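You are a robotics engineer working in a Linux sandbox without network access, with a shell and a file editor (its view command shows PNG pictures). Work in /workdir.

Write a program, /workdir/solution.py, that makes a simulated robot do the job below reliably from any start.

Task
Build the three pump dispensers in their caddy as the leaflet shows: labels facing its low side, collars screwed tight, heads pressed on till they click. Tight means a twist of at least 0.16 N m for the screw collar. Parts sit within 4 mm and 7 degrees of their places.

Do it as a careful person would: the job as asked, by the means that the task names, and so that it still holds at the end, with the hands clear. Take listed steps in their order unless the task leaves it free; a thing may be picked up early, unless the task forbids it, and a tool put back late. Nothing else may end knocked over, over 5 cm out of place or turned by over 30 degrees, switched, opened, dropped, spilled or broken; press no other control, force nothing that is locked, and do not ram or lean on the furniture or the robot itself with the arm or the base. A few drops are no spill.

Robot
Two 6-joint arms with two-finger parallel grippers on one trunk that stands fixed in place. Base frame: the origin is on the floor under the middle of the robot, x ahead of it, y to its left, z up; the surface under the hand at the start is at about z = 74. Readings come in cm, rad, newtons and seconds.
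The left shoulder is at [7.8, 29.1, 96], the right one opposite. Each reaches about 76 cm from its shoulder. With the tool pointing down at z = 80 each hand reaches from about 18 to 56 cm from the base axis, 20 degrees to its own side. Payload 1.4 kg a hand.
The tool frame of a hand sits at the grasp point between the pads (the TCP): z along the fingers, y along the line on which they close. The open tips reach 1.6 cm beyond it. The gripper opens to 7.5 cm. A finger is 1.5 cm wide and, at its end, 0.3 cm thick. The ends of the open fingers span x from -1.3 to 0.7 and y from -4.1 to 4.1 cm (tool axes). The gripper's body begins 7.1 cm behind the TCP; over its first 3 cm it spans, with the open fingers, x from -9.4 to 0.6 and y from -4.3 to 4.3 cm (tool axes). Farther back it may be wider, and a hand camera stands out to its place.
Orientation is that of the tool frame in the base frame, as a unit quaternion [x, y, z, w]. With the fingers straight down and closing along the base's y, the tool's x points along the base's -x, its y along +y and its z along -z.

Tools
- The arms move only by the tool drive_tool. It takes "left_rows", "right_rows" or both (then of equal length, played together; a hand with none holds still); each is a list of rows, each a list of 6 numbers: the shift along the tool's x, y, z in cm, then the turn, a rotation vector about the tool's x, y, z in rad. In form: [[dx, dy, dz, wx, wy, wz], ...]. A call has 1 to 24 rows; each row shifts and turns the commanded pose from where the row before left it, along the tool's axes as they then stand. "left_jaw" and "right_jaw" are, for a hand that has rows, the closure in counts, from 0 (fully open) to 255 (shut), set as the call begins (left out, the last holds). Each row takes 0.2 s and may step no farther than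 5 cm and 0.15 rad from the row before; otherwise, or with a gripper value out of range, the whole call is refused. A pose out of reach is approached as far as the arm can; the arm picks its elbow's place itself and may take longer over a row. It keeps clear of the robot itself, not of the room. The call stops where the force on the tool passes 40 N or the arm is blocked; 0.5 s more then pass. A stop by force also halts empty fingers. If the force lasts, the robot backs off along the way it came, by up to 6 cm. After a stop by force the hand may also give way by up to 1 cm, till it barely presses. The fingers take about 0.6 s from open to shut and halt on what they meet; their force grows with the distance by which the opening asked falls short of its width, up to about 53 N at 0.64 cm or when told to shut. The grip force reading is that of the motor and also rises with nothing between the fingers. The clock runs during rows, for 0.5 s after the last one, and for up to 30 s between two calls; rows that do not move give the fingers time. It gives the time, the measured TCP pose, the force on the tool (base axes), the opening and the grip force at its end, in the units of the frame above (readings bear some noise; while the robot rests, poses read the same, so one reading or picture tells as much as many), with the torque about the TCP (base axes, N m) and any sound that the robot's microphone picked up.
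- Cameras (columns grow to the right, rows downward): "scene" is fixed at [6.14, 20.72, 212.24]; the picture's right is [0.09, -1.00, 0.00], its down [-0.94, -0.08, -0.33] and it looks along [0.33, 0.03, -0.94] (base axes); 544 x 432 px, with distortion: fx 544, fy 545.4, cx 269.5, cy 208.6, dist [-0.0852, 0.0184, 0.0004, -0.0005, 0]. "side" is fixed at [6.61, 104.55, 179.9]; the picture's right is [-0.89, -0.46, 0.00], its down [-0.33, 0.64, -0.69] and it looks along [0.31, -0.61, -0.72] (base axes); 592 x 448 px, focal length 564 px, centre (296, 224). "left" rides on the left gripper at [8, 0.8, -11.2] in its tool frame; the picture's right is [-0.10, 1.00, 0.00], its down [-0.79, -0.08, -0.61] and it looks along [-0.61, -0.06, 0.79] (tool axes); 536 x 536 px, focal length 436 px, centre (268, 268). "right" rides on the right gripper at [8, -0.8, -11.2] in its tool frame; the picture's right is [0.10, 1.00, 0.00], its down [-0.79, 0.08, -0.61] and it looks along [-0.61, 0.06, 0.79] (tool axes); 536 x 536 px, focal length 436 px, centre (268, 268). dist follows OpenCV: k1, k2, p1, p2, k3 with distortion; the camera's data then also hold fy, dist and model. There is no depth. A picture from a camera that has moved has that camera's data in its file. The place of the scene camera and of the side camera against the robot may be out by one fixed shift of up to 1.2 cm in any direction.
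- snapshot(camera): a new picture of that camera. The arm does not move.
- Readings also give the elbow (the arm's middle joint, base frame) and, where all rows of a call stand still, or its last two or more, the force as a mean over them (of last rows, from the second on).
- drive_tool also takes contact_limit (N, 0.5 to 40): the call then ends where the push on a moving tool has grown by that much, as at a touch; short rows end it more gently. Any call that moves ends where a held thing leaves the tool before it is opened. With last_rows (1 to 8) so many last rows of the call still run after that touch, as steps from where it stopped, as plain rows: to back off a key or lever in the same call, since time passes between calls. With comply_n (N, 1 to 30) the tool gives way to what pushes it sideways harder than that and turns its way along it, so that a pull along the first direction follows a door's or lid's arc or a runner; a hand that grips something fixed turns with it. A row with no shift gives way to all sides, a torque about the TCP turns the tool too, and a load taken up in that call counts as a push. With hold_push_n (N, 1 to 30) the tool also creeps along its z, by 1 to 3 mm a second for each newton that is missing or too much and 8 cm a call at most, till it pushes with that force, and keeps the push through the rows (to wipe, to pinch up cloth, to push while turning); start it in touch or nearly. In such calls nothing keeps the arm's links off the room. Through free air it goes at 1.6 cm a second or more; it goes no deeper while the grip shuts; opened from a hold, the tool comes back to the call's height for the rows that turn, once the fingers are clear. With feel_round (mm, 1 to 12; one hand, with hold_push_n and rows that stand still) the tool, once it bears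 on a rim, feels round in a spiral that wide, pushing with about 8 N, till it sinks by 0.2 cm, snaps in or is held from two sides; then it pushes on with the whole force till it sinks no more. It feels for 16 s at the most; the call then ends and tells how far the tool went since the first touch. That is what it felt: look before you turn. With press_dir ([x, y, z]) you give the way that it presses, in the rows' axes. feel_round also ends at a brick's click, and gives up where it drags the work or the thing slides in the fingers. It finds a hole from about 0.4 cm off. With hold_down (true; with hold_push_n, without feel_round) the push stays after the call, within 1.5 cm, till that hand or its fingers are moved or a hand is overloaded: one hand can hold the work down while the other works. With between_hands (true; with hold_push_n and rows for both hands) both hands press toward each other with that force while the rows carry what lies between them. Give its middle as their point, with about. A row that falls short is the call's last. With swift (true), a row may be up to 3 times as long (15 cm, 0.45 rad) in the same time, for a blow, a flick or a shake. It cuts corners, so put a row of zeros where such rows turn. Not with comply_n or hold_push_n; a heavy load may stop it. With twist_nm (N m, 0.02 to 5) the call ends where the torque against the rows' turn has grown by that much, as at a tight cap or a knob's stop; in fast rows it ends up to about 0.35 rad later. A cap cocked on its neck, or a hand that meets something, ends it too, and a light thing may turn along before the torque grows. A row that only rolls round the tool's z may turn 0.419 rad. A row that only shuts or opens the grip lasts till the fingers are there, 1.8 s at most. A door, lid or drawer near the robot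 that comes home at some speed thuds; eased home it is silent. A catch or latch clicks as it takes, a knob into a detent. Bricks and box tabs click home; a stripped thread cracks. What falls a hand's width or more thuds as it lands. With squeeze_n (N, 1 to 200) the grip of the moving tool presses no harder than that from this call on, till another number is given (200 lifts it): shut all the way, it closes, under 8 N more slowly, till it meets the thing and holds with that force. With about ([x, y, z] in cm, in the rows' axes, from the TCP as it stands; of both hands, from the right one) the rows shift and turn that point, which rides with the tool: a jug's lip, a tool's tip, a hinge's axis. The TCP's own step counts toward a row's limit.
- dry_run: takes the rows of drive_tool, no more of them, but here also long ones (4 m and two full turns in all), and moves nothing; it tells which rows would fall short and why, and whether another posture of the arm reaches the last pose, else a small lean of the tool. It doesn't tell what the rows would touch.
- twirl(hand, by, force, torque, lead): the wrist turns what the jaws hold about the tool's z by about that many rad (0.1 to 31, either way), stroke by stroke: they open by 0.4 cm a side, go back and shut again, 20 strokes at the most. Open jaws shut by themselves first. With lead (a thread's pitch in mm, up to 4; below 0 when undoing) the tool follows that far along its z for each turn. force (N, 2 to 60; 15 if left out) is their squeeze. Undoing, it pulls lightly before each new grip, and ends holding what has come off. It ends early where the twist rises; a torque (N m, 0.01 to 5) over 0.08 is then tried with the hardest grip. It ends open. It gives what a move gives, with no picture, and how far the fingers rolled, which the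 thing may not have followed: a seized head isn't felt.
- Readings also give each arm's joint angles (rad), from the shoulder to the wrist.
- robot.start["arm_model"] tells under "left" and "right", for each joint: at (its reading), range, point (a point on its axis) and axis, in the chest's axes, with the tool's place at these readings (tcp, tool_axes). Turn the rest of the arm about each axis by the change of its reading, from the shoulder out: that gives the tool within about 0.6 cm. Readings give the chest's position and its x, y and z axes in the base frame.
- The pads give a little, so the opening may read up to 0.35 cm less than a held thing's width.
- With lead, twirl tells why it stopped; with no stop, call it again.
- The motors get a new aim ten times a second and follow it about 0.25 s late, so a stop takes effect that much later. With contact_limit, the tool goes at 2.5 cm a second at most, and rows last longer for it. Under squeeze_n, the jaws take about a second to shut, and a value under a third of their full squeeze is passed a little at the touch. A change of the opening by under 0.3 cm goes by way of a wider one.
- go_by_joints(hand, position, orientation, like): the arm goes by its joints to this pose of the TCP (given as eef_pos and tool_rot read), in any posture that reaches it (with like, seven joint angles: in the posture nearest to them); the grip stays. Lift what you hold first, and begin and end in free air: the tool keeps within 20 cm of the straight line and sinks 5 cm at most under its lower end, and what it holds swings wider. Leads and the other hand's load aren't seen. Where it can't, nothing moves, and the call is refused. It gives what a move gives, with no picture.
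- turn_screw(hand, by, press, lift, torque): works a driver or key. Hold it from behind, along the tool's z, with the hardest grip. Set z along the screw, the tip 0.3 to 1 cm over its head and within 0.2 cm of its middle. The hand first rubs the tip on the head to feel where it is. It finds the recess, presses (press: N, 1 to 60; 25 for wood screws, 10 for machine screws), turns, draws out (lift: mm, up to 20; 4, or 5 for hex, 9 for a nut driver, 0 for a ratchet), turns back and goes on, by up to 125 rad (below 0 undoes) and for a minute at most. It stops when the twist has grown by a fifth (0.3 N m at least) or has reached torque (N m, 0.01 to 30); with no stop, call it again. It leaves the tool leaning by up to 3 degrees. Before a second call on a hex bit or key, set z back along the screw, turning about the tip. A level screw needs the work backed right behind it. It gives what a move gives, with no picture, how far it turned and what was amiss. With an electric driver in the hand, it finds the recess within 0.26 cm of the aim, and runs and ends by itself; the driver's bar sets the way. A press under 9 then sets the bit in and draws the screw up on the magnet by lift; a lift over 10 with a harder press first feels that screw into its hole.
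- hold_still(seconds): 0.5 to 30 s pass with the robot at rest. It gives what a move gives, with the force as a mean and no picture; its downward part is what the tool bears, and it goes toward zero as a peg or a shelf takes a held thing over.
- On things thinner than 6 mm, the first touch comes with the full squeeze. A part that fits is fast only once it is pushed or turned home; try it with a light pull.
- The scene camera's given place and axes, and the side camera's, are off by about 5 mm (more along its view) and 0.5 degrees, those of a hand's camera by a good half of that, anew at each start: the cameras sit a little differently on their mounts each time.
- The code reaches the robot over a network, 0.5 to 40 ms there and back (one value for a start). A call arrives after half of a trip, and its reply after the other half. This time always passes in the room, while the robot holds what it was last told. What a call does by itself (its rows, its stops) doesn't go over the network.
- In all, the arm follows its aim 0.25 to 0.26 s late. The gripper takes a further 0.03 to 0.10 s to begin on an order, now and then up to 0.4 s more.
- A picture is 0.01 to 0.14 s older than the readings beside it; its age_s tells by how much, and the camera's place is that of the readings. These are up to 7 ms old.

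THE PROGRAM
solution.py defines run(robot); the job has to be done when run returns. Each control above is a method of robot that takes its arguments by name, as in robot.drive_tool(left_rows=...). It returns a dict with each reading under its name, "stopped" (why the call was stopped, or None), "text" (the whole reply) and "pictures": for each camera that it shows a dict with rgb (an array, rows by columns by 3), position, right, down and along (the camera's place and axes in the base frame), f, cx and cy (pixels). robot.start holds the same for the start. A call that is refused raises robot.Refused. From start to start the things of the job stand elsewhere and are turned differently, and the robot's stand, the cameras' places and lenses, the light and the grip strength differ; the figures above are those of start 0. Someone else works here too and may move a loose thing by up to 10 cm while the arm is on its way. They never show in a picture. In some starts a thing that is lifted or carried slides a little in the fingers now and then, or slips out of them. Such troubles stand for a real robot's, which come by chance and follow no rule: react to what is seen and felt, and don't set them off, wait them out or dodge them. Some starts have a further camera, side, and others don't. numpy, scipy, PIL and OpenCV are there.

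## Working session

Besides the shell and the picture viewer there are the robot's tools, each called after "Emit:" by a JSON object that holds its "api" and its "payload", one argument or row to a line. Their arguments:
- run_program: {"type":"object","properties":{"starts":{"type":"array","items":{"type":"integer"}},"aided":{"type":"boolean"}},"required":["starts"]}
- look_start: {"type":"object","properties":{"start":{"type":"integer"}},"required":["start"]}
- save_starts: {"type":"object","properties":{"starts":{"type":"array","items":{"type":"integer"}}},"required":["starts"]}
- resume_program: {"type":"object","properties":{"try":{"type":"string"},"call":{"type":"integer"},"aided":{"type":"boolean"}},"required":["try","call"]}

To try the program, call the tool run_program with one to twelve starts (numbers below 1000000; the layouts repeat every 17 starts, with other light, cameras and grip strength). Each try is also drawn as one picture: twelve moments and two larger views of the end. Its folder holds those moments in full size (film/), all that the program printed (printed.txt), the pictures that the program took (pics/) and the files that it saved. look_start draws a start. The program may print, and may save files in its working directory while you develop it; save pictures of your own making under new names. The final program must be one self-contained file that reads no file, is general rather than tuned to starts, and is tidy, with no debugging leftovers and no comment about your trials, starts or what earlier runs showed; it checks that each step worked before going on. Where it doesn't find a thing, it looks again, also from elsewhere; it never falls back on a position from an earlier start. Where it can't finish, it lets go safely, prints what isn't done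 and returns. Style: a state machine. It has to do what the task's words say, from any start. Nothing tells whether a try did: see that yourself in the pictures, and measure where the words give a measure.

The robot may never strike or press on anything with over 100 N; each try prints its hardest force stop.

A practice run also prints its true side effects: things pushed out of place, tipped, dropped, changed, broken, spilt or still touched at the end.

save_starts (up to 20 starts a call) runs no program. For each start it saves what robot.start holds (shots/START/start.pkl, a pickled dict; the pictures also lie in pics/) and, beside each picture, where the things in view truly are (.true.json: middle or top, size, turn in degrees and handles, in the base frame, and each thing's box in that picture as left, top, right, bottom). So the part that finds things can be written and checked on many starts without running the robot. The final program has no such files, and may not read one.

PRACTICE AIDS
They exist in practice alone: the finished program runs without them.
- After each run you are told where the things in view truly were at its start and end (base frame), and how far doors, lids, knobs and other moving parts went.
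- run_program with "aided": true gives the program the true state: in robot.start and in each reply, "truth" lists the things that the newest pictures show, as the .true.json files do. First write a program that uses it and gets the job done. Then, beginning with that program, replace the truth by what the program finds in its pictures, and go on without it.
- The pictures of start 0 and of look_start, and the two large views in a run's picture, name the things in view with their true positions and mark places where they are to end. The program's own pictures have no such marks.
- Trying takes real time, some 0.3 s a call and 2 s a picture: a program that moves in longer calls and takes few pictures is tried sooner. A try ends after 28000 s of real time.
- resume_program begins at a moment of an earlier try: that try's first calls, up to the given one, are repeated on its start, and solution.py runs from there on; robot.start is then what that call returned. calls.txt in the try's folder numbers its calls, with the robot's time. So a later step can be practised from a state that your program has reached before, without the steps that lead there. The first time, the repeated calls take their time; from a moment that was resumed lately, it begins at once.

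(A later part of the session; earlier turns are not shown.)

```bash
cd /workdir; cat src/p5*.py
```

```text
# ------------------------------------------------------------------------------------- world

KINDS = ('green', 'blue', 'seal', 'caddy', 'brown', 'rack', 'collar', 'head', 'pump', 'leaflet')
ON_TABLE = spread(1., .01, .001, .2)
FALLEN = spread(1., .05, .04, .2)
SLIDE = np.array([.1, .005, .1, .002, .025, .002])


class Sighting:
    """The part of a thing's outline that a picture should show."""

    def __init__(self, thing, points, normals, share):
        self.thing, self.points, self.normals, self.share = thing, points, normals, share


class Scenery:
    """Bodies and arms as they stand before one camera, to tell what hides what."""

    def __init__(self, view, bodies, balls, x):
        self.view = view
        self.pieces = [(body, piece, T) for body in bodies for T in [body.at(x)]
                       for piece in body.shape.pieces]
        self.middles = np.array([apply(T, piece.middle) for _, piece, T in self.pieces]) - view.p
        self.radii = np.array([piece.radius for _, piece, _ in self.pieces]) + .12
        self.balls = np.vstack([centres for centres, _ in balls]) - view.p
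        self.ball_radii = np.concatenate([radii for _, radii in balls])

    def mask(self, border):
        """Pixels that show the bodies, the arms or the picture's rim."""
        view = self.view
        mask = np.ones(view.size[::-1], np.float32)
        mask[1:-1, 1:-1] = 0
        for _, piece, T in self.pieces:
            corners = apply(T, piece.points)
            if view.depth(corners).min() > .5:
                pixels = np.clip(view.project(corners), -9999, 9999).astype(np.int32)
                cv2.fillConvexPoly(mask, cv2.convexHull(pixels), 1)
        for centre, radius in zip(self.balls + view.p, self.ball_radii):
            if view.depth(centre) > radius:
                pixel = tuple(int(v) for v in view.project(centre))
                cv2.circle(mask, pixel, int(radius * view.scale(centre)), 1, -1)
        return cv2.dilate(mask, np.ones((2 * border + 1,) * 2))

    def hides(self, points, colour, owner=None):
        """Which points lie out of view, behind another body or before one of their own colour."""
        rays = points - self.view.p
        lengths = (rays * rays).sum(1)[:, None]
        along = np.clip(rays @ self.balls.T / lengths, 0, 1)
        miss = (self.balls ** 2).sum(1) - 2 * along * (rays @ self.balls.T) + along ** 2 * lengths
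        bad = (miss < self.ball_radii ** 2).any(1) | ~self.view.inside(self.view.project(points))
        miss = (self.middles ** 2).sum(1) - np.maximum(rays @ self.middles.T, 0) ** 2 / lengths
        for k in np.flatnonzero((miss < self.radii ** 2).any(0)):
            body, piece, T = self.pieces[k]
            if body is not owner:
                entry = piece.hit((self.view.p - T[:3, 3]) @ T[:3, :3], rays @ T[:3, :3], .12)
                bad |= entry < (np.inf if body.shape.colour == colour else 1)
        return bad


class Study:
    """Fits the outlines of all known things to one picture."""

    def __init__(self, world, name, picture):
        self.world, self.picture, self.camera = world, picture, world.cameras[name]
        self.x, self.P = world.belief.x, world.belief.P
        self.qualities, self.shares = {}, {}
        self.photo = Photo(picture['rgb'], self.table_colour(name))

    @property
    def view(self):
        return View(self.picture, self.camera.at(self.x))

    @property
    def bodies(self):
        return self.world.bodies(self.camera)

    @property
    def clear(self):
        return [thing for thing, quality in self.qualities.items() if quality > .45]

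    @property
    def missing(self):
        return [thing for thing, share in self.shares.items()
                if share > .6 and self.qualities.get(thing, 0) < .35]

    def scenery(self, bodies):
        arms = [tool for tool in self.world.tools.values() if tool is not self.camera.parent]
        return Scenery(self.view, bodies, [tool.balls for tool in arms], self.x)

    def table_colour(self, name):
        """The commonest colour where the picture should show the table round the parts."""
        view = self.view
        columns, rows = grid(np.arange(4, view.size[0], 10), np.arange(4, view.size[1], 10))
        spots = view.on_level(np.c_[columns, rows], TABLE)
        anchors = [t.p for t in self.world.things if t.located and t.root() is t]
        near = norm(spots[:, None] - np.array(anchors or [(42, 5, TABLE), (42, 40, TABLE)]), axis=2)
        use = (near.min(1) < 20) & (self.scenery(self.bodies).mask(3)[rows, columns] == 0)
        if use.sum() > 40 or name not in self.world.table_colours:
            pixels = self.picture['rgb'][rows, columns]
            self.world.table_colours[name] = commonest_colour(pixels[use] if use.any() else pixels)
        return self.world.table_colours[name]

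    def sight(self, things):
        view, scenery, sightings = self.view, self.scenery(self.bodies), []
        for thing in things:
            T = thing.at(self.x)
            middle = apply(T, thing.shape.middle)
            scale = view.scale(middle)
            if view.depth(middle) < 3 or not view.inside(view.project(middle),
                                                         -1.5 * thing.shape.radius * scale):
                continue
            points, normals = outline(thing.shape, T, view, np.clip(.12 * scale, 1., 3.))
            shown = ~scenery.hides(apply(T, points), thing.shape.colour, thing)
            if thing.kind == 'finger':
                shown &= points[:, 2] > -4.5
            if shown.sum() >= min(40, max(12, .35 * len(shown))):
                sightings.append(Sighting(thing, points[shown], normals[shown], shown.mean()))
        return sightings

    def measure(self, sighting):
        """View, Jacobian, points in the base frame and slopes of a sighting at the present state."""
        (T, J), (eye, J_eye) = sighting.thing.frame(self.x), self.camera.frame(self.x)
        view, points = View(self.picture, eye), apply(T, sighting.points)
        return view, J - J_eye, points, view.slopes(points, sighting.normals)

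    def roughly(self, sighting, blocked):
        """Searches for an outline as far off as it may be, and moves the state toward it."""
        thing = sighting.thing
        view, J, points, _ = self.measure(sighting)
        middle = points.mean(0)
        rows = view.slopes(np.array([middle, middle]), np.eye(2))
        slack = 1.5 + .15 * view.scale(middle)
        doubt = rows @ J @ self.P @ J.T @ rows.T + slack ** 2 * np.eye(2)
        window = min(3.5 * math.sqrt(np.linalg.eigvalsh(doubt)[1]), 90)
        shifts, scores = self.photo.search(thing.shape.colour, view.project(points), sighting.normals,
                                           window, 0 * blocked if thing.kind == 'finger' else blocked)
        odds = np.einsum('ij,jk,ik->i', shifts, np.linalg.inv(doubt), shifts)
        best = (scores - .008 * odds).argmax()
        if scores[best] < .25:
            return False
        strengths, ways = np.linalg.eigh(sighting.normals.T @ sighting.normals / len(points))
        weights = np.minimum(4 * strengths, 1) ** 2 / (slack + window / 14) ** 2
        evidence = Evidence([(J, ways.T @ rows, ways.T @ shifts[best], weights)])
        self.x, self.P = evidence.fuse(self.x, self.P, self.x)
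        return True

    def finely(self, sightings, reaches):
        """One round of the fit to the edges, from the state that was known before the picture."""
        groups, scales = [], []
        for sighting, reach in zip(sightings, reaches):
            view, J, points, rows = self.measure(sighting)
            errors, clear = self.photo.edges(sighting.thing.shape.colour, view.project(points),
                                             sighting.normals, reach)
            noise = math.hypot(.4, .03 * view.scale(points.mean(0)))
            agreeing = (clear > .3) & (abs(errors) < 2 * noise)
            self.qualities[sighting.thing] = agreeing.mean()
            groups.append((J, rows, errors, clear * min(1., 30 / len(points)) / noise ** 2))
            scales.append(max(.6 * reach, 2 * noise))
        around = self.x
        for narrowing in (1., .7, .5):
            weighed = []
            for (J, rows, errors, weights), scale in zip(groups, scales):
                left = (errors - rows @ (J @ (self.x - around))) / (narrowing * scale)
                weighed.append((J, rows, errors, weights / (1 + left ** 2) ** 2))
            self.x, self.P = Evidence(weighed).fuse(self.world.belief.x, self.world.belief.P, around)

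    def match(self):
        """Fits all that the picture should show."""
        belief, tool = self.world.belief, self.camera.parent
        self.x, self.P, self.qualities = belief.x, belief.P, {}
        hand = [tool.palm, *tool.fingers.values()] if tool else []
        things = [t for t in self.world.things if t.located and t.kind != 'leaflet']
        if tool and tool.opening > 1.5 and not any(t.parent is tool for t in things):
            things = hand[1:] + things
        blocked = self.scenery(hand or [self.world.trunk]).mask(3)
        expected = self.sight(things)
        self.shares = {s.thing: s.share for s in expected}
        found = [s.thing for s in expected if self.roughly(s, blocked)]
        for _ in range(3):
            sightings = self.sight(found)
            if not sightings:
                break
            reaches = []
            for sighting in sightings:
                _, J, _, rows = self.measure(sighting)
                doubt = np.einsum('ij,jk,ik->i', rows, J @ self.P @ J.T, rows).max()
                reaches.append(np.clip(2 * math.sqrt(doubt), 4, 12))
            while max(reaches) > 4:
                self.finely(sightings, reaches)
                reaches = np.maximum(.6 * np.array(reaches), 4)
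            self.finely(sightings, reaches)
            sightings = self.sight(found) or sightings
            self.qualities = {}
            for _ in range(2):
                self.finely(sightings, [2.5] * len(sightings))
            found = [s.thing for s in sightings if self.qualities[s.thing] > .35]
            if len(found) == len(sightings):
                return
        if not found:
            self.x, self.P, self.qualities = belief.x, belief.P, {}

    # ---- what the outline alone doesn't tell

    def label_vote(self, bottle):
        """Above 0 if the faces that should bear labels are light in the middle, and no others."""
        view, scenery, vote = self.view, self.scenery(self.bodies), 0.
        x, z = grid(np.linspace(-1.1, 1.1, 5), (3.3, 4.7, 5.4, 6.1, 6.9, 7.6, 8.8))
        for face in range(4):
            T = bottle.at(self.x) @ standing((0, 0, 0), face * math.pi / 2)
            points = apply(T, np.c_[x, 0 * x - 2.51, z])
            ray = points.mean(0) - view.p
            facing = T[:3, 1] @ ray / norm(ray)
            if facing > .2 and not scenery.hides(points, None, bottle).any():
                light = sample(self.photo.light, view.project(points)).reshape(5, -1).mean(0)
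                contrast = math.log(light[1:-1].mean() / light[[0, -1]].mean())
                weight = min(facing * view.scale(points.mean(0)) / 3, 1.5)
                vote += (-1) ** face * weight * np.clip((contrast - .3) / .2, -1, 1)
        return vote

    def side_vote(self, caddy):
        """Above 0 if the caddy fits better as it is than turned round."""
        scenery = self.scenery([b for b in self.bodies if b is not caddy])
        kept, turned = (self.settle(caddy.shape, caddy.at(self.x) @ standing((0, 0, 0), yaw), scenery)[0]
                        for yaw in (0, math.pi))
        return (kept - turned) / .15 if min(kept, turned) > .1 else 0.

    # ---- things that aren't where they were, or were never seen

    def settle(self, shape, T, scenery):
        """Fits a shape that rests on the table by itself. Gives its quality and its pose."""
        view, quality = self.view, 0.
        scale = view.scale(T[:3, 3])
        for reach in np.maximum(np.array([.5, .2, 0]) * scale, 2):
            points, normals = outline(shape, T, view, np.clip(.15 * scale, 1., 4.))
            points, middle = apply(T, points), apply(T, shape.middle)
            shown = ~scenery.hides(points, shape.colour)
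            if shown.sum() < max(12, .45 * len(shown)):
                return 0., T
            points, normals, share = points[shown], normals[shown], shown.mean()
            pixels = view.project(points)
            errors, clear = self.photo.edges(shape.colour, pixels, normals, reach)
            rows = view.slopes(points, normals) @ twist_rows(EYE, middle)[:, [0, 1, 5]]
            weights = clear / (1 + (errors / (.6 * reach)) ** 2) ** 2
            step = np.linalg.solve((rows.T * weights) @ rows + np.diag([1, 1, 20.]),
                                   rows.T @ (weights * errors))
            T = standing(middle + (*step[:2], 0), step[2]) @ shift(-middle) @ T
            noise = math.hypot(.4, .03 * scale)
            agreeing = clear * np.exp(-((errors - rows @ step) / (2 * noise)) ** 2)
            ground = sample(self.photo.map('table'), pixels + normals * (2.5 + .4 * scale)).mean()
            quality = agreeing.mean() * ramp(ground, .05, .25) * ramp(share, 0, .7)
        return quality, T

    def guesses(self, shape, fall, pixel, blocked):
        """The likeliest poses of a shape that rests in this way on a patch of its colour."""
        view, found = self.view, []
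        centre = view.on_level(pixel, apply(shape.resting(UP, 0, fall), shape.middle)[2])
        if not 15 < norm(centre[:2]) < 115:
            return []
        window = (.5 + .35 * shape.radius) * view.scale(centre)
        period = shape.period if abs(fall[2, 2]) > .99 else 2 * math.pi
        for yaw in np.arange(0, period or .1, math.pi / 12):
            T = shape.resting(centre, yaw, fall)
            points, normals = outline(shape, T, view, 1 + window / 14)
            if len(points):
                shifts, scores = self.photo.search(shape.colour, view.project(apply(T, points)),
                                                   normals, window, blocked)
                moved = view.on_level(pixel + shifts[scores.argmax()], centre[2]) - centre
                found.append((scores.max(), shift(moved) @ T))
        found.sort(key=lambda guess: -guess[0])
        return [T for score, T in found[:2] if score > .25]

    def identify(self, kinds, pixel, scenery, blocked):
        """The kind and pose that best explain a patch of colour. Gives (quality, kind, pose)."""
        results = [(0., None, None)]
        for kind in kinds:
            shape = SHAPES[kind]
            falls = [EYE] * (kind != 'pump') + shape.falls * (kind in self.world.tumbled)
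            starts = [T for fall in falls for T in self.guesses(shape, fall, pixel, blocked)]
            starts += [T @ standing((0, 0, 0), math.pi) for T in starts[:1] if kind == 'caddy']
            for T in starts:
                quality, T = self.settle(shape, T, scenery)
                results.append((quality - .04 * (T[2, 2] < .9), kind, T))
        return max(results, key=lambda result: result[0])

    def discover(self):
        """Looks for parts on the table that the fit doesn't explain. Tells if it placed any."""
        view, world, changed = self.view, self.world, False
        kept = {t for t in self.bodies if t.root() is not t or t.kind in ('leaflet', 'trunk')
                or self.qualities.get(t, 0) > .8}
        for kinds in (('green',), ('blue',), ('caddy',), ('rack',), ('brown',), ('seal',),
                      ('collar', 'head'), ('pump',)):
            if all(t in kept for t in world.things if t.kind in kinds):
                continue
            scenery = self.scenery([b for b in self.bodies if b in kept
                                    or b.kind not in kinds and self.qualities.get(b, 0) > .5])
            blocked = scenery.mask(1)
            shape = SHAPES[kinds[0]]
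            mask = ((self.photo.map(shape.colour) > .5) & (blocked == 0)).astype(np.uint8)
            mask = cv2.morphologyEx(mask, cv2.MORPH_CLOSE, np.ones((3, 3)))
            _, _, stats, pixels = cv2.connectedComponentsWithStats(mask)
            for area, pixel in sorted(zip(stats[1:, 4], pixels[1:]), key=lambda blob: -blob[0])[:16]:
                scale = view.scale(view.on_level(pixel, TABLE + max(shape.middle[2], 1)))
                if shape.radius * scale < 3.5 or not .15 < area / scale ** 2 / shape.area < 5:
                    continue
                quality, kind, T = self.identify(kinds, pixel, scenery, blocked)
                thing = quality > .5 and world.owner(kind, T, kept, self.qualities)
                if thing and quality > self.qualities.get(thing, 0) + .05 and (
                        not thing.located or self.qualities.get(thing, 0) < .5
                        or gap(thing.T, T)[1] > .4 and kind == 'head'):
                    world.stand(thing, T)
                    self.x[thing.cells], self.qualities[thing], changed = 0, quality, True
                if thing:
                    kept.add(thing)
        return changed

    def find_leaflet(self):
        """The leaflet is the board of paper whose lower edges border on the table."""
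        view, table = self.view, self.photo.map('table')
        rise = np.array([0, .507, .862])
        marks = [((x, 0, 0), rise, (0, -1.5, 0)) for x in np.linspace(-20, 20, 14)]
        marks += [(side * 21.2 * EYE[0] + up * rise, -side * EYE[0], 1.8 * side * EYE[0])
                  for side in (1, -1) for up in (1, 3, 5, 7, 9, 11, 13)]
        edge, inward, outward = (np.array(column, float) for column in zip(*marks))
        paper = cv2.dilate(cv2.blur(self.photo.map('paper'), (3, 3)), np.ones((3, 3)))
        x, y = grid(np.arange(0, 100.), np.arange(-60, 100.))
        spots = np.c_[x, y, 0 * x + TABLE][np.hypot(x, y) > 50]
        pixels = view.project(spots)[None]
        rim = np.prod([sample(cv2.blur(m, (9, 9)), pixels)[0] for m in (paper, table)], 0)
        spots, best = spots[(rim > .1) & view.inside(pixels[0])], (0, None)
        for yaw in np.radians(np.arange(-170, -9, 3)) if len(spots) else ():
            inner, outer = (view.project(spots[:, None] + points @ turn(2, yaw).T)
                            for points in (edge + inward, edge + outward))
            found = sample(paper, inner) * sample(table, outer) * view.inside(outer)
            scores = found[:, :14].mean(1) * found[:, 14:].mean(1)
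            if scores.max() > best[0]:
                best = scores.max(), standing(spots[scores.argmax()], yaw)
        return best


class World:
    """All that is known of the room."""

    def __init__(self, robot):
        self.robot, self.belief = robot, Belief()
        self.tools = {side: Tool(self.belief, side) for side in SIDES}
        self.things = [Thing(self.belief, kind) for kind in KINDS
                       for _ in range(3 if kind in ('seal', 'pump', 'collar', 'head') else 1)]
        self.trunk = Thing(self.belief, 'trunk', TRUNK)
        self.trunk.located = True
        self.cameras, self.table_colours, self.leaflet_score = {}, {}, .25
        self.tumbled, self.footprints = set(), []
        for name, picture in robot.start['pictures'].items():
            axes = np.array([picture['right'], picture['down'], picture['along']], float).T
            left, _, right = np.linalg.svd(axes)
            T, parent = pose(left @ right, picture['position']), self.tools.get(name)
            if parent:
                T = inverse(read_pose(robot.start, name)) @ T
            deviations = [.35, .2, .4, .006, .006, .006] if parent else [.9] * 3 + [.01] * 3
            self.cameras[name] = Node(self.belief, parent, T, np.array(deviations))

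    def all(self, kind):
        return [t for t in self.things if t.kind == kind]

    def one(self, kind):
        return self.all(kind)[0]

    def bodies(self, camera):
        """All that may hide something from this camera."""
        hands = [b for tool in self.tools.values() for b in (tool.palm, *tool.fingers.values())]
        lenses = [tool.lens for tool in self.tools.values() if tool is not camera.parent]
        return [t for t in self.things if t.located] + hands + lenses + [self.trunk]

    def owner(self, kind, T, taken, qualities):
        """Which thing of this kind most likely is the one seen at T."""
        def rank(thing):
            if not thing.located:
                return 20
            away = norm(thing.middle - apply(T, thing.shape.middle))
            if away > 2.5 and qualities.get(thing, 0) > .5:
                return math.inf
            return away if away < 2.5 or thing.doubted else 20 + away if away < 13 else math.inf
        free = [t for t in self.all(kind) if t not in taken and rank(t) < math.inf]
        return min(free, key=rank, default=None)

    def stand(self, thing, T):
        """Takes a thing to rest on the table at T, in place of whatever was thought there."""
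        middle = apply(T, thing.shape.middle)
        for other in self.things:
            if other.located and other.root() is other and norm(other.middle - middle) < 1.8:
                other.located = False
        if not any(other.fitted and other.parent is thing for other in self.things):
            thing.votes, thing.viewpoints = 0., []
        elif gap(thing.T, T)[1] > math.pi / 2:
            T = T @ standing((0, 0, 0), math.pi)
        thing.put(None, T, ON_TABLE if T[2, 2] > .99 else FALLEN)
        if thing.kind == 'rack':
            for pump, x in zip(self.all('pump'), RACK_HOLES):
                if not pump.located and 'pump' not in self.tumbled:
                    pump.put(thing, shift((x, 0, RACK_TOP)), spread(.08, .02, .008, 0))

    def lose(self, thing):
        """Gives up a thing's place. From now on its kind may lie on the table in any way."""
        thing.attach(None, np.zeros(6))
        thing.located = thing.fitted = False
        self.tumbled.add(thing.kind)

    def look(self, name, picture=None, seek=False):
        """Takes a picture and learns from it. Gives the study that was made of it.

        It seeks things anew if told to, or if a hand's camera misses one that it should show.
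        """
        picture = picture or self.robot.snapshot(camera=name)['pictures'][name]
        study = Study(self, name, picture)
        held = [t for t in self.things if t.located and isinstance(t.parent, Tool)]
        for share in (1, 5):
            for thing in held:
                thing.loosen(share * SLIDE)
            study.match()
            held = [t for t in held if study.qualities.get(t, 0) < .5 and t in study.shares]
            if not held:
                break
        if name not in SIDES and self.leaflet_score < .5:
            score, T = study.find_leaflet()
            if score > self.leaflet_score:
                self.leaflet_score = score
                self.one('leaflet').put(None, T, np.zeros(6))
        if (seek or any(t.root() is t for t in study.missing)) and study.discover():
            study.match()
        self.belief.x, self.belief.P = study.x, study.P
        for thing in study.missing:
            thing.doubted = True
        for thing in study.clear:
            thing.doubted = False
            if name in SIDES:
                self.confirm(thing, study)
        return study

    def confirm(self, thing, study):
        """Notes what a close view tells beyond a thing's pose."""
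        if thing.root() is thing:
            self.footprints.append(thing.middle[:2])
        if thing.kind in AMBIGUITIES and thing.votes < 4:
            thing.votes += (study.side_vote if thing.kind == 'caddy' else study.label_vote)(thing)
            if thing.votes < 0:
                thing.anchor = thing.anchor @ standing((0, 0, 0), AMBIGUITIES[thing.kind])
                thing.votes = -thing.votes


def read_pose(reply, side):
    R = Rotation.from_quat(reply[side + '_tool_rot']).as_matrix()
    return pose(R, reply[side + '_eef_pos'])


def read_joints(reply, side):
    return np.delete(np.array(reply[side + '_joint angles'], float), 2)
```

```bash
cd /workdir; cat src/p6*.py
```

```text
# ------------------------------------------------------------------------------------ motion

SCATTER = np.array([1.5, 2.5, 5, 4, 1.5, 3]) * 1e-3
LEVERS = np.array([55., 55, 50, 27, 22, 14])
SUBSETS = np.array(list(itertools.product((0., 1.), repeat=6)))
FAR = 6.
FINGER_BALLS = np.array([
    (.1, .15, 1.2, .35), (0, .3, .3, .5), (-1, .3, .3, .5), (0, .4, -.8, .55), (-1.3, .4, -.8, .6),
    (-2.3, .4, -1.2, .6), (-.2, .7, -2.3, .8), (-1.7, .7, -2.3, .8), (-3.2, .6, -2.6, .8),
    (-.5, 1.1, -4, 1.1), (-2.5, 1.1, -4, 1.1), (-4.6, 1, -4.3, 1.1), (-.8, 1.4, -6, 1.4),
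    (-3.2, 1.4, -6, 1.4), (-5.6, 1.4, -6, 1.4), (-8, 1.4, -6.3, 1.4)])
PALM_BALLS = np.array([(x, y, -8.3, 1.9) for x in (-8, -4.4, -.8) for y in (-3, 0, 3)]
                      + [(-4.4, 0, -12, 3.2), (2, 0, -12.3, 1.8), (5.3, 0, -12.3, 1.8),
                         (9, 0, -12, 2.7)])


def shape_balls(shape, T):
    """Rows of centre and radius of balls that roughly fill a shape at T."""
    balls = []
    for piece in shape.pieces:
        long = piece.half.argmax()
        radius = max(.5, 1.15 * np.delete(piece.half, long).max())
        span = max(0., piece.half[long] - .7 * radius)
        for along in np.linspace(-span, span, 1 + min(5, math.ceil(2 * span / radius))):
            balls.append((*apply(T, piece.middle + along * EYE[long]), radius))
    return np.array(balls)


def hand_balls(opening, loads=()):
    """Balls of the hand and of loads (shape, pose), in the tool's frame."""
    finger = FINGER_BALLS + (0, opening / 2, 0, 0)
    return np.vstack([finger, finger * (1, -1, 1, 1), PALM_BALLS,
                      *(shape_balls(shape, T) for shape, T in loads)])


def within_limits(q, margin=.04):
    return np.all((q > LOWEST + margin) & (q < HIGHEST - margin), -1)


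def ball_gaps(centres, radii, others, other_radii):
    """Least gap between two sets of balls, for each posture."""
    squares = ((centres ** 2).sum(-1)[..., :, None] + (others ** 2).sum(-1)[..., None, :]
               - 2 * centres @ np.swapaxes(others, -1, -2))
    return (np.sqrt(abs(squares)) - radii[:, None] - other_radii).min((-1, -2))


class Room:
    """What one arm has to keep clear of."""

    def __init__(self, arm, ignore=(), other_arm=True):
        self.tool, world = arm.tool, arm.world
        self.blocks = [(piece, inverse(T), apply(T, piece.middle), 1.5 * (thing is world.trunk))
                       for thing in [*world.things, world.trunk]
                       if thing.located and thing.root() is not self.tool and thing not in ignore
                       for T in [thing.T] for piece in thing.shape.blocks]
        self.other = None
        if other_arm:
            hand = hand_balls(arm.other.tool.opening)
            centres, radii = arm.other.tool.balls
            self.other = (np.vstack([centres, apply(arm.other.tool.T, hand[:, :3])]),
                          np.r_[radii, hand[:, 3]])

    def clearance(self, q, hand, table=True):
        """Least gap, up to FAR, for postures (n, 6) and the hand's balls. Below 0: they touch."""
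        gaps = np.full(len(q), -FAR)
        valid = within_limits(q)
        if not valid.any():
            return gaps
        T = self.tool.pose_at(q[valid])
        arm, arm_radii = self.tool.arm_balls(q[valid])
        outer = hand[:, :3] @ np.swapaxes(T[:, :3, :3], 1, 2) + T[:, None, :3, 3]
        centres, radii = np.hstack([arm[:, 2:], outer]), np.r_[arm_radii[2:], hand[:, 3]]
        points, sizes = centres.reshape(-1, 3), np.tile(radii, len(T))
        free = np.minimum(points[:, 2] - TABLE - sizes if table else sizes + FAR, FAR)
        squares = (points ** 2).sum(1)
        for piece, back, middle, bonus in self.blocks:
            near = np.flatnonzero(squares - 2 * points @ middle + middle @ middle
                                  < (piece.radius + FAR + 4) ** 2)
            if len(near):
                free[near] = np.minimum(free[near], piece.distance(apply(back, points[near]))
                                        - sizes[near] + bonus)
        free = free.reshape(len(T), -1).min(1)
        if self.other:
            free = np.minimum(free, ball_gaps(centres, radii, *self.other) - 1)
        own = ball_gaps(outer, hand[:, 3], arm[:, :11], arm_radii[:11])
        gaps[valid] = np.where(own < 0, np.minimum(own, free), free)
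        return gaps


class Route:
    """Searches for a way between two postures by straight legs in the joints' space."""

    def __init__(self, arm, goal, margin, steady):
        self.tool, self.random, self.margin, self.steady = arm.tool, arm.random, margin, steady
        self.room, self.hand = Room(arm), arm.balls()
        self.ends = np.array([arm.tool.q, goal])
        self.poses = self.tool.pose_at(self.ends)
        self.gaps = self.room.clearance(self.ends, self.hand)

    def allows(self, q):
        """The margin holds everywhere but near the two ends, where the gap may only grow."""
        T = self.tool.pose_at(q)
        away = norm(T[:, None, :3, 3] - self.poses[:, :3, 3], axis=2)
        needed = np.minimum((self.gaps - .2 + .2 * away).min(1), self.margin)
        allowed = self.room.clearance(q, self.hand) >= needed
        if self.steady:
            up = self.poses[:, 2, :3]
            allowed &= (T[:, 2, :3] @ up.T).max(1) > min(.95, up[0] @ up[1])
        return allowed

    def joins(self, a, b):
        shares = np.linspace(0, 1, 3 + int(norm((b - a) * LEVERS) / 1.3))[1:-1, None]
        return self.allows(a + shares * (b - a)).all()

    def stops(self, count):
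        """Free postures on the way, the shortest detours first."""
        random, (start, goal) = self.random, self.ends
        shares = np.clip(random.uniform(-.3, 1.3, (count, 1)), 0, 1)
        sizes = random.uniform(.1, 1, (count, 1))
        middles = start + shares * (goal - start)
        T = self.tool.pose_at(middles)
        T[:, :3, 3] += sizes * (random.normal(0, 10, (count, 3)) + 18 * UP)
        q = np.vstack([self.tool.joints_for(T), middles + sizes * random.normal(0, .5, (count, 6))])
        q = q[within_limits(q)]
        q = q[self.allows(q)]
        return q[np.argsort(norm((q[:, None] - self.ends) * LEVERS, axis=2).sum(1))]

    def find(self):
        start, goal = self.ends
        if self.joins(start, goal):
            return [goal]
        outward, inward = [], []
        stops = self.stops(400)
        for q in [*stops[:90:3], *stops[90::8]]:
            first, last = self.joins(start, q), self.joins(q, goal)
            if first and last:
                return [q, goal]
            outward += [q] * bool(first)
            inward += [q] * bool(last)
        pairs = list(itertools.product(outward, inward))
        for k in self.random.permutation(len(pairs))[:120]:
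            if self.joins(*pairs[k]):
                return [*pairs[k], goal]
        raise Setback('found no free way for the %s arm' % self.tool.side)


class Arm:
    """Drives one hand. It keeps the commanded posture and learns how far the joints trail it."""

    def __init__(self, world, side):
        self.world, self.side, self.tool = world, side, world.tools[side]
        self.random = np.random.default_rng(0)
        self.other = self.reply = None
        self.sounds = ''
        self.aim, self.adrift = read_joints(world.robot.start, side), False
        self.trail = np.c_[np.zeros(6), FRICTION]
        self.trail_doubt = np.tile(np.diag([.004, .003]) ** 2, (6, 1, 1))

    @property
    def load(self):
        return next((t for t in self.world.things if t.located and t.parent is self.tool), None)

    @property
    def force(self):
        return np.array(self.reply[self.side + '_force'])

    def balls(self):
        loads = [(self.load.shape, self.load.local())] if self.load else []
        return hand_balls(self.tool.opening, loads)

    def read(self, reply):
        self.reply, q = reply, read_joints(reply, self.side)
        self.tool.update(q, self.aim - q, reply[self.side + '_opening'])

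    def command(self, aims, **options):
        """Plays commanded postures, one to a row. Gives the reason if the robot stopped."""
        steps = []
        for aim in aims:
            before = steps[-1] if steps else self.aim
            distance, angle = gap(*forward(self.tool.sign, np.array([before, aim])))
            count = 1 + int(max(distance / 4.5, angle / .135))
            steps += [before + (aim - before) * (k + 1) / count for k in range(count)]
        for first in range(0, len(steps), 24):
            part = np.clip([self.aim, *steps[first:first + 24]], LOWEST + .003, HIGHEST - .003)
            T = forward(self.tool.sign, np.vstack([self.aim, part[1:]]))
            moves = inverse(T[:-1]) @ T[1:]
            rows = np.c_[moves[:, :3, 3], rotvec(moves[:, :3, :3])]
            reply = self.world.robot.drive_tool(**{self.side + '_rows': rows.tolist()}, **options)
            self.aim = read_joints(reply, self.side) if reply['stopped'] else part[-1]
            self.read(reply)
            self.other.read(reply)
            self.sounds += str(reply.get('heard') or '')
            self.adrift |= bool(reply['stopped'])
            load = self.load
            if load and self.tool.opening < .6:
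                self.world.lose(load)
                raise Setback('the %s slipped out of the %s hand' % (load.kind, self.side))
            if reply['stopped']:
                return reply['stopped']
        return None

    def lead(self, path):
        """Commands for a path, each joint ahead by as much as it trails, and the ways they go."""
        last, aims, ways = self.tool.q, [self.aim], np.zeros(6)
        for q in path:
            moving = abs(q - last) > 6e-4
            ways, last = np.where(moving, np.sign(q - last), ways), np.where(moving, q, last)
            aims.append(np.where(moving, q + self.trail[:, 0] + ways * self.trail[:, 1], aims[-1]))
        return aims[1:] + aims[-1:], ways

    def follow(self, path):
        """Goes along postures through free air."""
        start = self.tool.q
        for _ in range(3):
            aims, ways = self.lead(path)
            stopped = self.command(aims)
            if not stopped:
                return self.learn(ways, norm(self.tool.q - start))
            if norm(self.force) > 8:
                break
            path = path[norm((np.array(path) - self.tool.q) * LEVERS, axis=1).argmin():]
        raise Setback('the %s arm was stopped: %s' % (self.side, stopped))

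    def work(self, path, **options):
        """Goes along postures in touch with something."""
        return self.command(self.lead(path)[0], **options)

    def learn(self, ways, travel):
        """Kalman filter for each joint's sag and friction, from how far it trailed in free air."""
        lag = self.aim - self.tool.q
        self.trail_doubt += np.diag([.001 + .003 * min(travel, 1), .0003]) ** 2
        for j in np.flatnonzero(ways):
            row, doubt = np.array([1, ways[j]]), self.trail_doubt[j]
            gain = doubt @ row / (row @ doubt @ row + SCATTER[j] ** 2)
            self.trail[j] += gain * np.clip(lag[j] - row @ self.trail[j], -.012, .012)
            doubt -= np.outer(gain, row @ doubt)
        if (abs(lag) > 2 * FRICTION + .04).any():
            self.relax()
            raise Setback('the %s arm is held back' % self.side)

    def relax(self):
        """Takes the load off the joints."""
        self.command([self.tool.q + self.trail[:, 0]])

    def jaws(self, opening, squeeze=200):
        counts = np.interp(opening, (0, .99, 2.19, 4., 5.7, 7.5), (255, 220, 180, 120, 60, 0))
        self.command([self.aim] * 2, **{self.side + '_jaw': int(counts)}, squeeze_n=squeeze)

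    def regain(self):
        """After a stop the commanded pose isn't known: this sets it anew. Needs free air."""
        aim = np.clip(self.tool.q + self.trail[:, 0], LOWEST + .01, HIGHEST - .01)
        T = forward(self.tool.sign, aim)
        reply = self.world.robot.go_by_joints(
            hand=self.side, position=T[:3, 3].tolist(),
            orientation=Rotation.from_matrix(T[:3, :3]).as_quat().tolist(),
            like=np.insert(aim, 2, 0).tolist())
        self.aim, self.adrift = aim, False
        self.read(reply)

    def travel(self, goal, margin=2.):
        """Goes round all obstacles to a posture."""
        if self.adrift:
            self.regain()
        stops = Route(self, goal, margin + 2 * self.tool.doubt(), bool(self.load)).find()
        path = []
        for a, b in zip([self.tool.q, *stops], stops):
            count = 1 + int(norm((b - a) * LEVERS) / (3.5 if self.load else 5.))
            shares = np.linspace(0, 1, count + 1)[1:]
            path += [a + share * (b - a) for share in (shares + np.sin(shares * math.pi / 2) ** 2) / 2]
        self.follow(path)

    def line(self, goal, step):
        """Postures along the straight way to a pose."""
        start = self.tool.T
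        distance, angle = gap(start, goal)
        shares = np.linspace(0, 1, 2 + int(max(distance, 25 * angle) / step))[1:]
        path = self.tool.joints_for(np.array([blend(start, goal, share) for share in shares]))
        if not within_limits(path, .003).all():
            raise Setback('a pose is out of reach of the %s arm' % self.side)
        return path

    def glide(self, goal, step=1.5):
        self.follow(self.line(goal, step))

    def step_toward(self, goal, point, slack):
        """The move of some joints that should leave the least error, and the error as it is now.

        point is in the tool's frame. slack holds the errors that count as 1: its shifts and turns.
        """
        T = self.tool.T
        error = np.r_[apply(goal, point) - apply(T, point), rotvec(goal[:3, :3] @ T[:3, :3].T)]
        error, J = error / slack, self.tool.twists(apply(T, point)) / slack[:, None]
        A = J * SUBSETS[:, None]
        moves = np.linalg.solve(np.swapaxes(A, 1, 2) @ A + 20 * np.eye(6), (error @ A)[..., None])
        left = ((error - (A @ moves)[..., 0]) ** 2).sum(1) + ((A * SCATTER) ** 2).sum((1, 2))
        return moves[1 + left[1:].argmin(), :, 0], norm(error)

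    def settle(self, goal, point, slack, tries=7):
        """Creeps up on a pose. Gives the error that is left, as a multiple of the slack."""
        for attempt in range(tries + 1):
            move, error = self.step_toward(goal, point, slack)
            if error < 1 + .08 * attempt or attempt == tries:
                return error
            self.follow([self.tool.q + share * move for share in (.6, 1)])

    def strain(self, point, push, twist=0.):
        """By how much the joints give way when that point pushes down and twists."""
        J = self.tool.twists(point)
        return (twist * J[5] - push * J[2] / 100) / STIFFNESS
```

```bash
cd /workdir; cat src/p7*.py
```

```text
# ------------------------------------------------------------------------------------- plans

class Part(NamedTuple):
    """How a kind of part is held and fitted. Heights are along its own axis."""
    floor: float    # the fingertips stay above this height
    width: float    # width between the fingers
    squeeze: float
    seat: float     # height of its place above the bottom of the bottle
    entry: float    # height above its place at which it may first touch
    push: float


PARTS = {
    **{colour: Part(10.55, 2.42, 45, 0., 3.2, 5) for colour in COLOURS},
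    'seal': Part(.5, 2.42, 15, 11.4, .8, 5),
    'pump': Part(.45, 1.49, 30, 12.65, 11.15, 6),
    'collar': Part(.5, 3.18, 30, 11.6, 5.05, 4),
    'head': Part(.45, 2.4, 45, 15.4, 1.3, 25),
}
PAD, FINGERTIP = np.array([0, 0, .9]), np.array([.15, 0, 1.44])
HEADINGS, TILTS = np.meshgrid(np.radians(np.arange(0, 360, 10)), np.radians(np.arange(-180, 180, 5)),
                              indexing='ij')
WIDE, NARROW, HOVER = 2.4, 1.6, 2.5


class Place(NamedTuple):
    """Where a part is to be put: a pose on the caddy or a bottle, or on the table (no anchor)."""
    anchor: Thing
    local: np.ndarray
    entry: float

    @property
    def T(self):
        return self.anchor.T @ self.local if self.anchor else self.local


class Plan(NamedTuple):
    """One carry or drag of a part. grip is the pose of the tool in the frame of the part."""
    cost: float
    arm: Arm = None
    part: Thing = None
    grip: np.ndarray = None
    place: Place = None


def cheapest(plans):
    return min([Plan(math.inf), *plans], key=lambda plan: plan.cost)


def grips(kind, headings, tilts):
    """Poses of the tool in the frame of a part."""
    R = tool_axes(headings, tilts)
    tip = .55 * abs(np.cos(tilts)) + .56 * abs(np.sin(tilts))
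    height = np.where(abs(tilts) < 2.2, PARTS[kind].floor + tip, SHAPES[kind].height - .45 - tip)
    return pose(R, np.multiply.outer(height, UP) - R @ PAD)


def raised(T, height):
    return shift(height * UP) @ T


def withdrawn(T):
    """The pose from which the hand comes to a grip, and to which it leaves."""
    return raised(T, 1.5) @ shift((0, 0, -4))


def lift_of(part):
    """The rise that frees a part from where it rests."""
    return PARTS[part.kind].entry + 1.3 if isinstance(part.parent, Thing) else HOVER


def awkwardness(room, poses, opening, allowed=True):
    """Cost of each column of tool poses: infinite if one of them is out of reach or not free."""
    hand = hand_balls(opening)
    hand[:, 3] -= ramp(hand[:, 2], -4, -1)
    cost = np.where(allowed & (poses[0][..., 2, 2] < .2), 0., np.inf)
    for T in poses:
        rows = np.isfinite(cost)
        q = room.tool.joints_for(T[rows])
        gaps = room.clearance(q, hand)
        cramped = ramp(np.minimum(q - LOWEST, HIGHEST - q), .35, 0)
        here = (cramped ** 2).sum(1) + ramp(q[:, 2], .9, .3) + ramp(gaps, 2.5, .8) ** 2
        cost[rows] = np.where((gaps > .8) & within_limits(q, .06), np.maximum(cost[rows], here), np.inf)
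    return cost


def grip_costs(arm, part, T, lift, spare, ignore, allowed=True):
    """Cost of each heading and tilt for a part at T, with room to come, go and lift it."""
    T = T @ grips(part.kind, HEADINGS, TILTS)
    slant, beside = abs(T[..., 2, 1]), abs(np.sin(HEADINGS)) if part.kind == 'head' else 1.
    cost = awkwardness(Room(arm, ignore, False), [T, withdrawn(T), raised(T, lift)],
                       PARTS[part.kind].width + spare, allowed & (slant < .5) & (beside > .6))
    return cost + 3 * slant + (1 - beside) / 2


def pick_costs(arm, part):
    """Cost of each grip on a part where it is. One that is in a hand keeps the grip it has."""
    if not isinstance(part.parent, Tool):
        return grip_costs(arm, part, part.T, lift_of(part), WIDE, [])
    likeness = np.einsum('htij,ji->ht', tool_axes(HEADINGS, TILTS), part.local()[:3, :3])
    return np.where((likeness == likeness.max()) & (part.parent is arm.tool), 0., np.inf)


def place_costs(arm, part, place, allowed=True):
    """Cost of each grip for putting a part in a place."""
    cost = grip_costs(arm, part, place.T, place.entry + HOVER, NARROW, [part], allowed)
    return cost + 3 * (TILTS - .1) ** 2 if place.anchor else cost


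def best_carry(arm, part, picks, place, places):
    """The cheapest grip that serves at the start and at the place, in any turn that looks alike."""
    count = len(HEADINGS)
    turns = [0] if part.kind == 'head' else [0, count // 2] if part.kind in COLOURS else range(count)
    costs = np.array([picks + np.roll(places, -k, 0) for k in turns])
    k, *grip = np.unravel_index(costs.argmin(), costs.shape)
    return Plan(costs.min(), arm, part, grips(part.kind, HEADINGS[tuple(grip)], TILTS[tuple(grip)]),
                place._replace(local=place.local @ standing((0, 0, 0), HEADINGS[turns[k], 0])))


def table_spots(world, step, border):
    """A grid of points on the table, up to a border round all places where something has stood."""
    known = np.array([*world.footprints, *(t.middle[:2] for t in world.things
                                           if t.located and t.root() is t and t.kind != 'leaflet'),
                      (35, -10), (35, 25), (45, 10)])
    x, y = grid(np.arange(-20, 90, step), np.arange(-100, 110, step))
    planes = ConvexHull(known).equations
    spots = np.c_[x, y, 0 * x + TABLE][(np.c_[x, y, 0 * x + 1] @ planes.T).max(1) < border]
    return spots[np.min([norm(spots - base_of(sign), axis=1) for sign in SIDES.values()], 0) < 84]


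def room_round(world, points, ignore):
    """Distance from points to the nearest thing."""
    return np.min([piece.distance(apply(inverse(thing.T), points))
                   for thing in [*world.things, world.trunk] if thing.located and thing is not ignore
                   for piece in thing.shape.blocks], 0)


def relay_places(world, part, goal):
    """Poses on free spots of the table where a part can wait for a better grip."""
    spots, shape = table_spots(world, 2., 0), part.shape
    free = room_round(world, spots + 1.5 * UP, part) - shape.radius
    reach = np.array([norm((spots - base_of(sign))[:, :2], axis=1) for sign in SIDES.values()])
    detour = norm(spots - part.p, axis=1) + norm(spots - goal.T[:3, 3], axis=1)
    merit = np.minimum(free, 9) - abs(reach - 38).min(0) / 4 - detour / 25 - 1e3 * (free < 2.5)
    chosen = []
    for shared in (0, 1) * 3:
        k = (merit - shared * reach.max(0) / 2).argmax()
        chosen += [spots[k]] * bool(merit[k] > -500)
        merit = merit - 1e3 * (norm(spots - spots[k], axis=1) < 9)
    lying = part.kind == 'pump' or part.T[2, 2] < -.5
    falls = [fall for fall in shape.falls if fall[2, 2] > -.5] if lying else [EYE]
    yaws = np.arange(0, 2 * math.pi if lying or shape.period else .1, math.pi / 6)
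    return [Place(None, shape.resting(spot, yaw, fall), .5)
            for spot in chosen for fall in falls for yaw in yaws]


def plan_relay(arms, part, picks, goal, places):
    """Puts a part down so that it can be fitted from there, or else so that it leans less."""
    plans = []
    for place in relay_places(arms[0].world, part, goal):
        carry = cheapest(best_carry(arm, part, picks[arm], place,
                                    place_costs(arm, part, place, np.isfinite(picks[arm]).any(0)))
                         for arm in arms if np.isfinite(picks[arm]).any())
        if carry.arm:
            onward = cheapest(
                best_carry(arm, part, grip_costs(arm, part, place.T, HOVER, WIDE, [part],
                                                 np.isfinite(places[arm]).any(0)), goal, places[arm])
                for arm in arms if np.isfinite(places[arm]).any()).cost
            if place.T[2, 2] > part.T[2, 2] + .3 or isinstance(part.parent, Tool):
                onward = min(onward, 20)
            plans.append(carry._replace(cost=carry.cost + onward + 3))
    return cheapest(plans)


def plan_drag(arm, part):
    """Draws a part that no hand can grip to where one can, with the shut fingertips on its top."""
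    room, world, base = Room(arm, [part], False), arm.world, base_of(arm.tool.sign)
    top = apply(part.T, part.shape.middle * (1, 0, 1))
    top[2] = apply(part.T, part.shape.points)[:, 2].max()
    turns, tilts, rolls = grid(*(np.radians(np.arange(*a)) for a in ((-40, 41, 5), (2, 70, 4),
                                                                     (-140, 141, 10))))
    R = tool_axes(math.atan2(*(top - base)[1::-1]) + turns, tilts, rolls)
    start = pose(R, top - R @ FINGERTIP)
    first = awkwardness(room, [start, raised(start, 2), withdrawn(start)], 0) + 2 * tilts
    start, first = start[np.isfinite(first)], first[np.isfinite(first)]
    plans = []
    for length, way in itertools.product((5, 9, 13) if len(start) else (), np.arange(0, 6.2, .4)):
        move = length * np.array([math.cos(way), math.sin(way), 0])
        track = top * (1, 1, 0) + (TABLE + 1) * UP + np.linspace(.3, 1, 8)[:, None] * move
        if room_round(world, track, part).min() < part.shape.radius + .8:
            continue
        place = Place(None, shift(move) @ part.T, 0.)
        onward = min(grip_costs(a, part, place.T, HOVER, WIDE, [part]).min() for a in (arm, arm.other))
        costs = first + awkwardness(room, [shift(share * move) @ start for share in (1, .66, .33)], 0)
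        plans.append(Plan(costs.min() + onward + length / 10, arm, part,
                          inverse(part.T) @ start[costs.argmin()], place))
    return cheapest(plans)


class Strokes(NamedTuple):
    """The tilt of the hand that screws a collar, and the headings between which it can turn."""
    cost: float
    arm: Arm
    tilt: float
    first: float
    last: float


def plan_strokes(arm, collar):
    """The longest free sweep of a hand round a collar, clockwise from its first heading."""
    T = standing(collar.p) @ grips('collar', HEADINGS, TILTS)
    costs = awkwardness(Room(arm, [collar], False), [T, raised(T, -.6)], PARTS['collar'].width + NARROW,
                        abs(TILTS) < 1.3)
    leaves = np.isfinite(awkwardness(Room(arm, [collar], False), [withdrawn(T)],
                                     PARTS['collar'].width + NARROW, np.isfinite(costs)))
    best, total, step = Strokes(math.inf, arm, 0., 0., 0.), np.where(leaves, costs, np.inf), HEADINGS[1, 0]
    for count in range(1, 16):
        total = total + np.roll(np.where(leaves, costs, np.inf), count, 0)
        here = total / (count + 1) + 3 * (TILTS - .2) ** 2 + 4 / (count * step)
        k = np.unravel_index(here.argmin(), here.shape)
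        if here[k] < best.cost:
            best = Strokes(here[k], arm, TILTS[k], HEADINGS[k], HEADINGS[k] - count * step)
    return best


def viewpoints(arm, target, distance):
    """Free postures from which the arm's camera shows a point, with their costs."""
    tool, camera = arm.tool, arm.world.cameras[arm.side].local()
    outward = math.atan2(*(target - base_of(tool.sign))[1::-1])
    turns, tilts, ranges = grid(np.arange(-1.8, 1.9, .3), np.arange(-.7, 1.2, .2),
                                distance * np.array([1, 1.25, 1.6, 2.1]))
    R = tool_axes(outward + turns, tilts)
    rays = R @ camera[:3, :3] @ [0, -.24, .97]
    eyes = target - ranges[:, None] * rays
    q = tool.joints_for(pose(R, eyes - R @ camera[:3, 3]))
    cost = (ranges / distance + 2 * ramp(rays[:, 2], -.75, -.2)
            + norm((q - tool.q) * LEVERS, axis=1) / 150)
    free = Room(arm, other_arm=False).clearance(q, arm.balls()) > min(3 + 2 * tool.doubt(), FAR - .1)
    free &= rays[:, 2] < -.15
    return q[free], rays[free], cost[free]


def best_view(arm, points, distance, thing=None):
    """Cost and posture of the arm's best view of some points, unlike earlier views of that thing."""
    world, best, target = arm.world, (np.inf, None), points.mean(0)
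    camera = world.cameras[arm.side]
    bodies = [b for b in world.bodies(camera) if not isinstance(b.root(), Tool)]
    postures, rays, costs = viewpoints(arm, target, distance)
    for eye in thing.viewpoints if thing else ():
        costs = costs + 2 * ramp(rays @ (target - eye) / norm(target - eye), .8, 1)
    if thing and thing.ambiguous:
        costs = costs + ramp(rays[:, 2], -.85, -.97)
    for k in np.argsort(costs)[:60]:
        if costs[k] > best[0]:
            break
        view = View(world.robot.start['pictures'][arm.side],
                    arm.tool.pose_at(postures[k]) @ camera.local())
        scenery = Scenery(view, bodies, [(np.zeros((1, 3)), np.zeros(1))], world.belief.x)
        best = min(best, (costs[k] + 5 * scenery.hides(points, None, thing).mean(), postures[k]),
                   key=lambda offer: offer[0])
    return best


def rest_posture():
    """The arm folded up over the side of the robot."""
    q = backward(1, pose(tool_axes(0., .2), base_of(1) + (25, 0, 12)))
    return q + (-2.1, 0, 0, 0, 0, 0)
```

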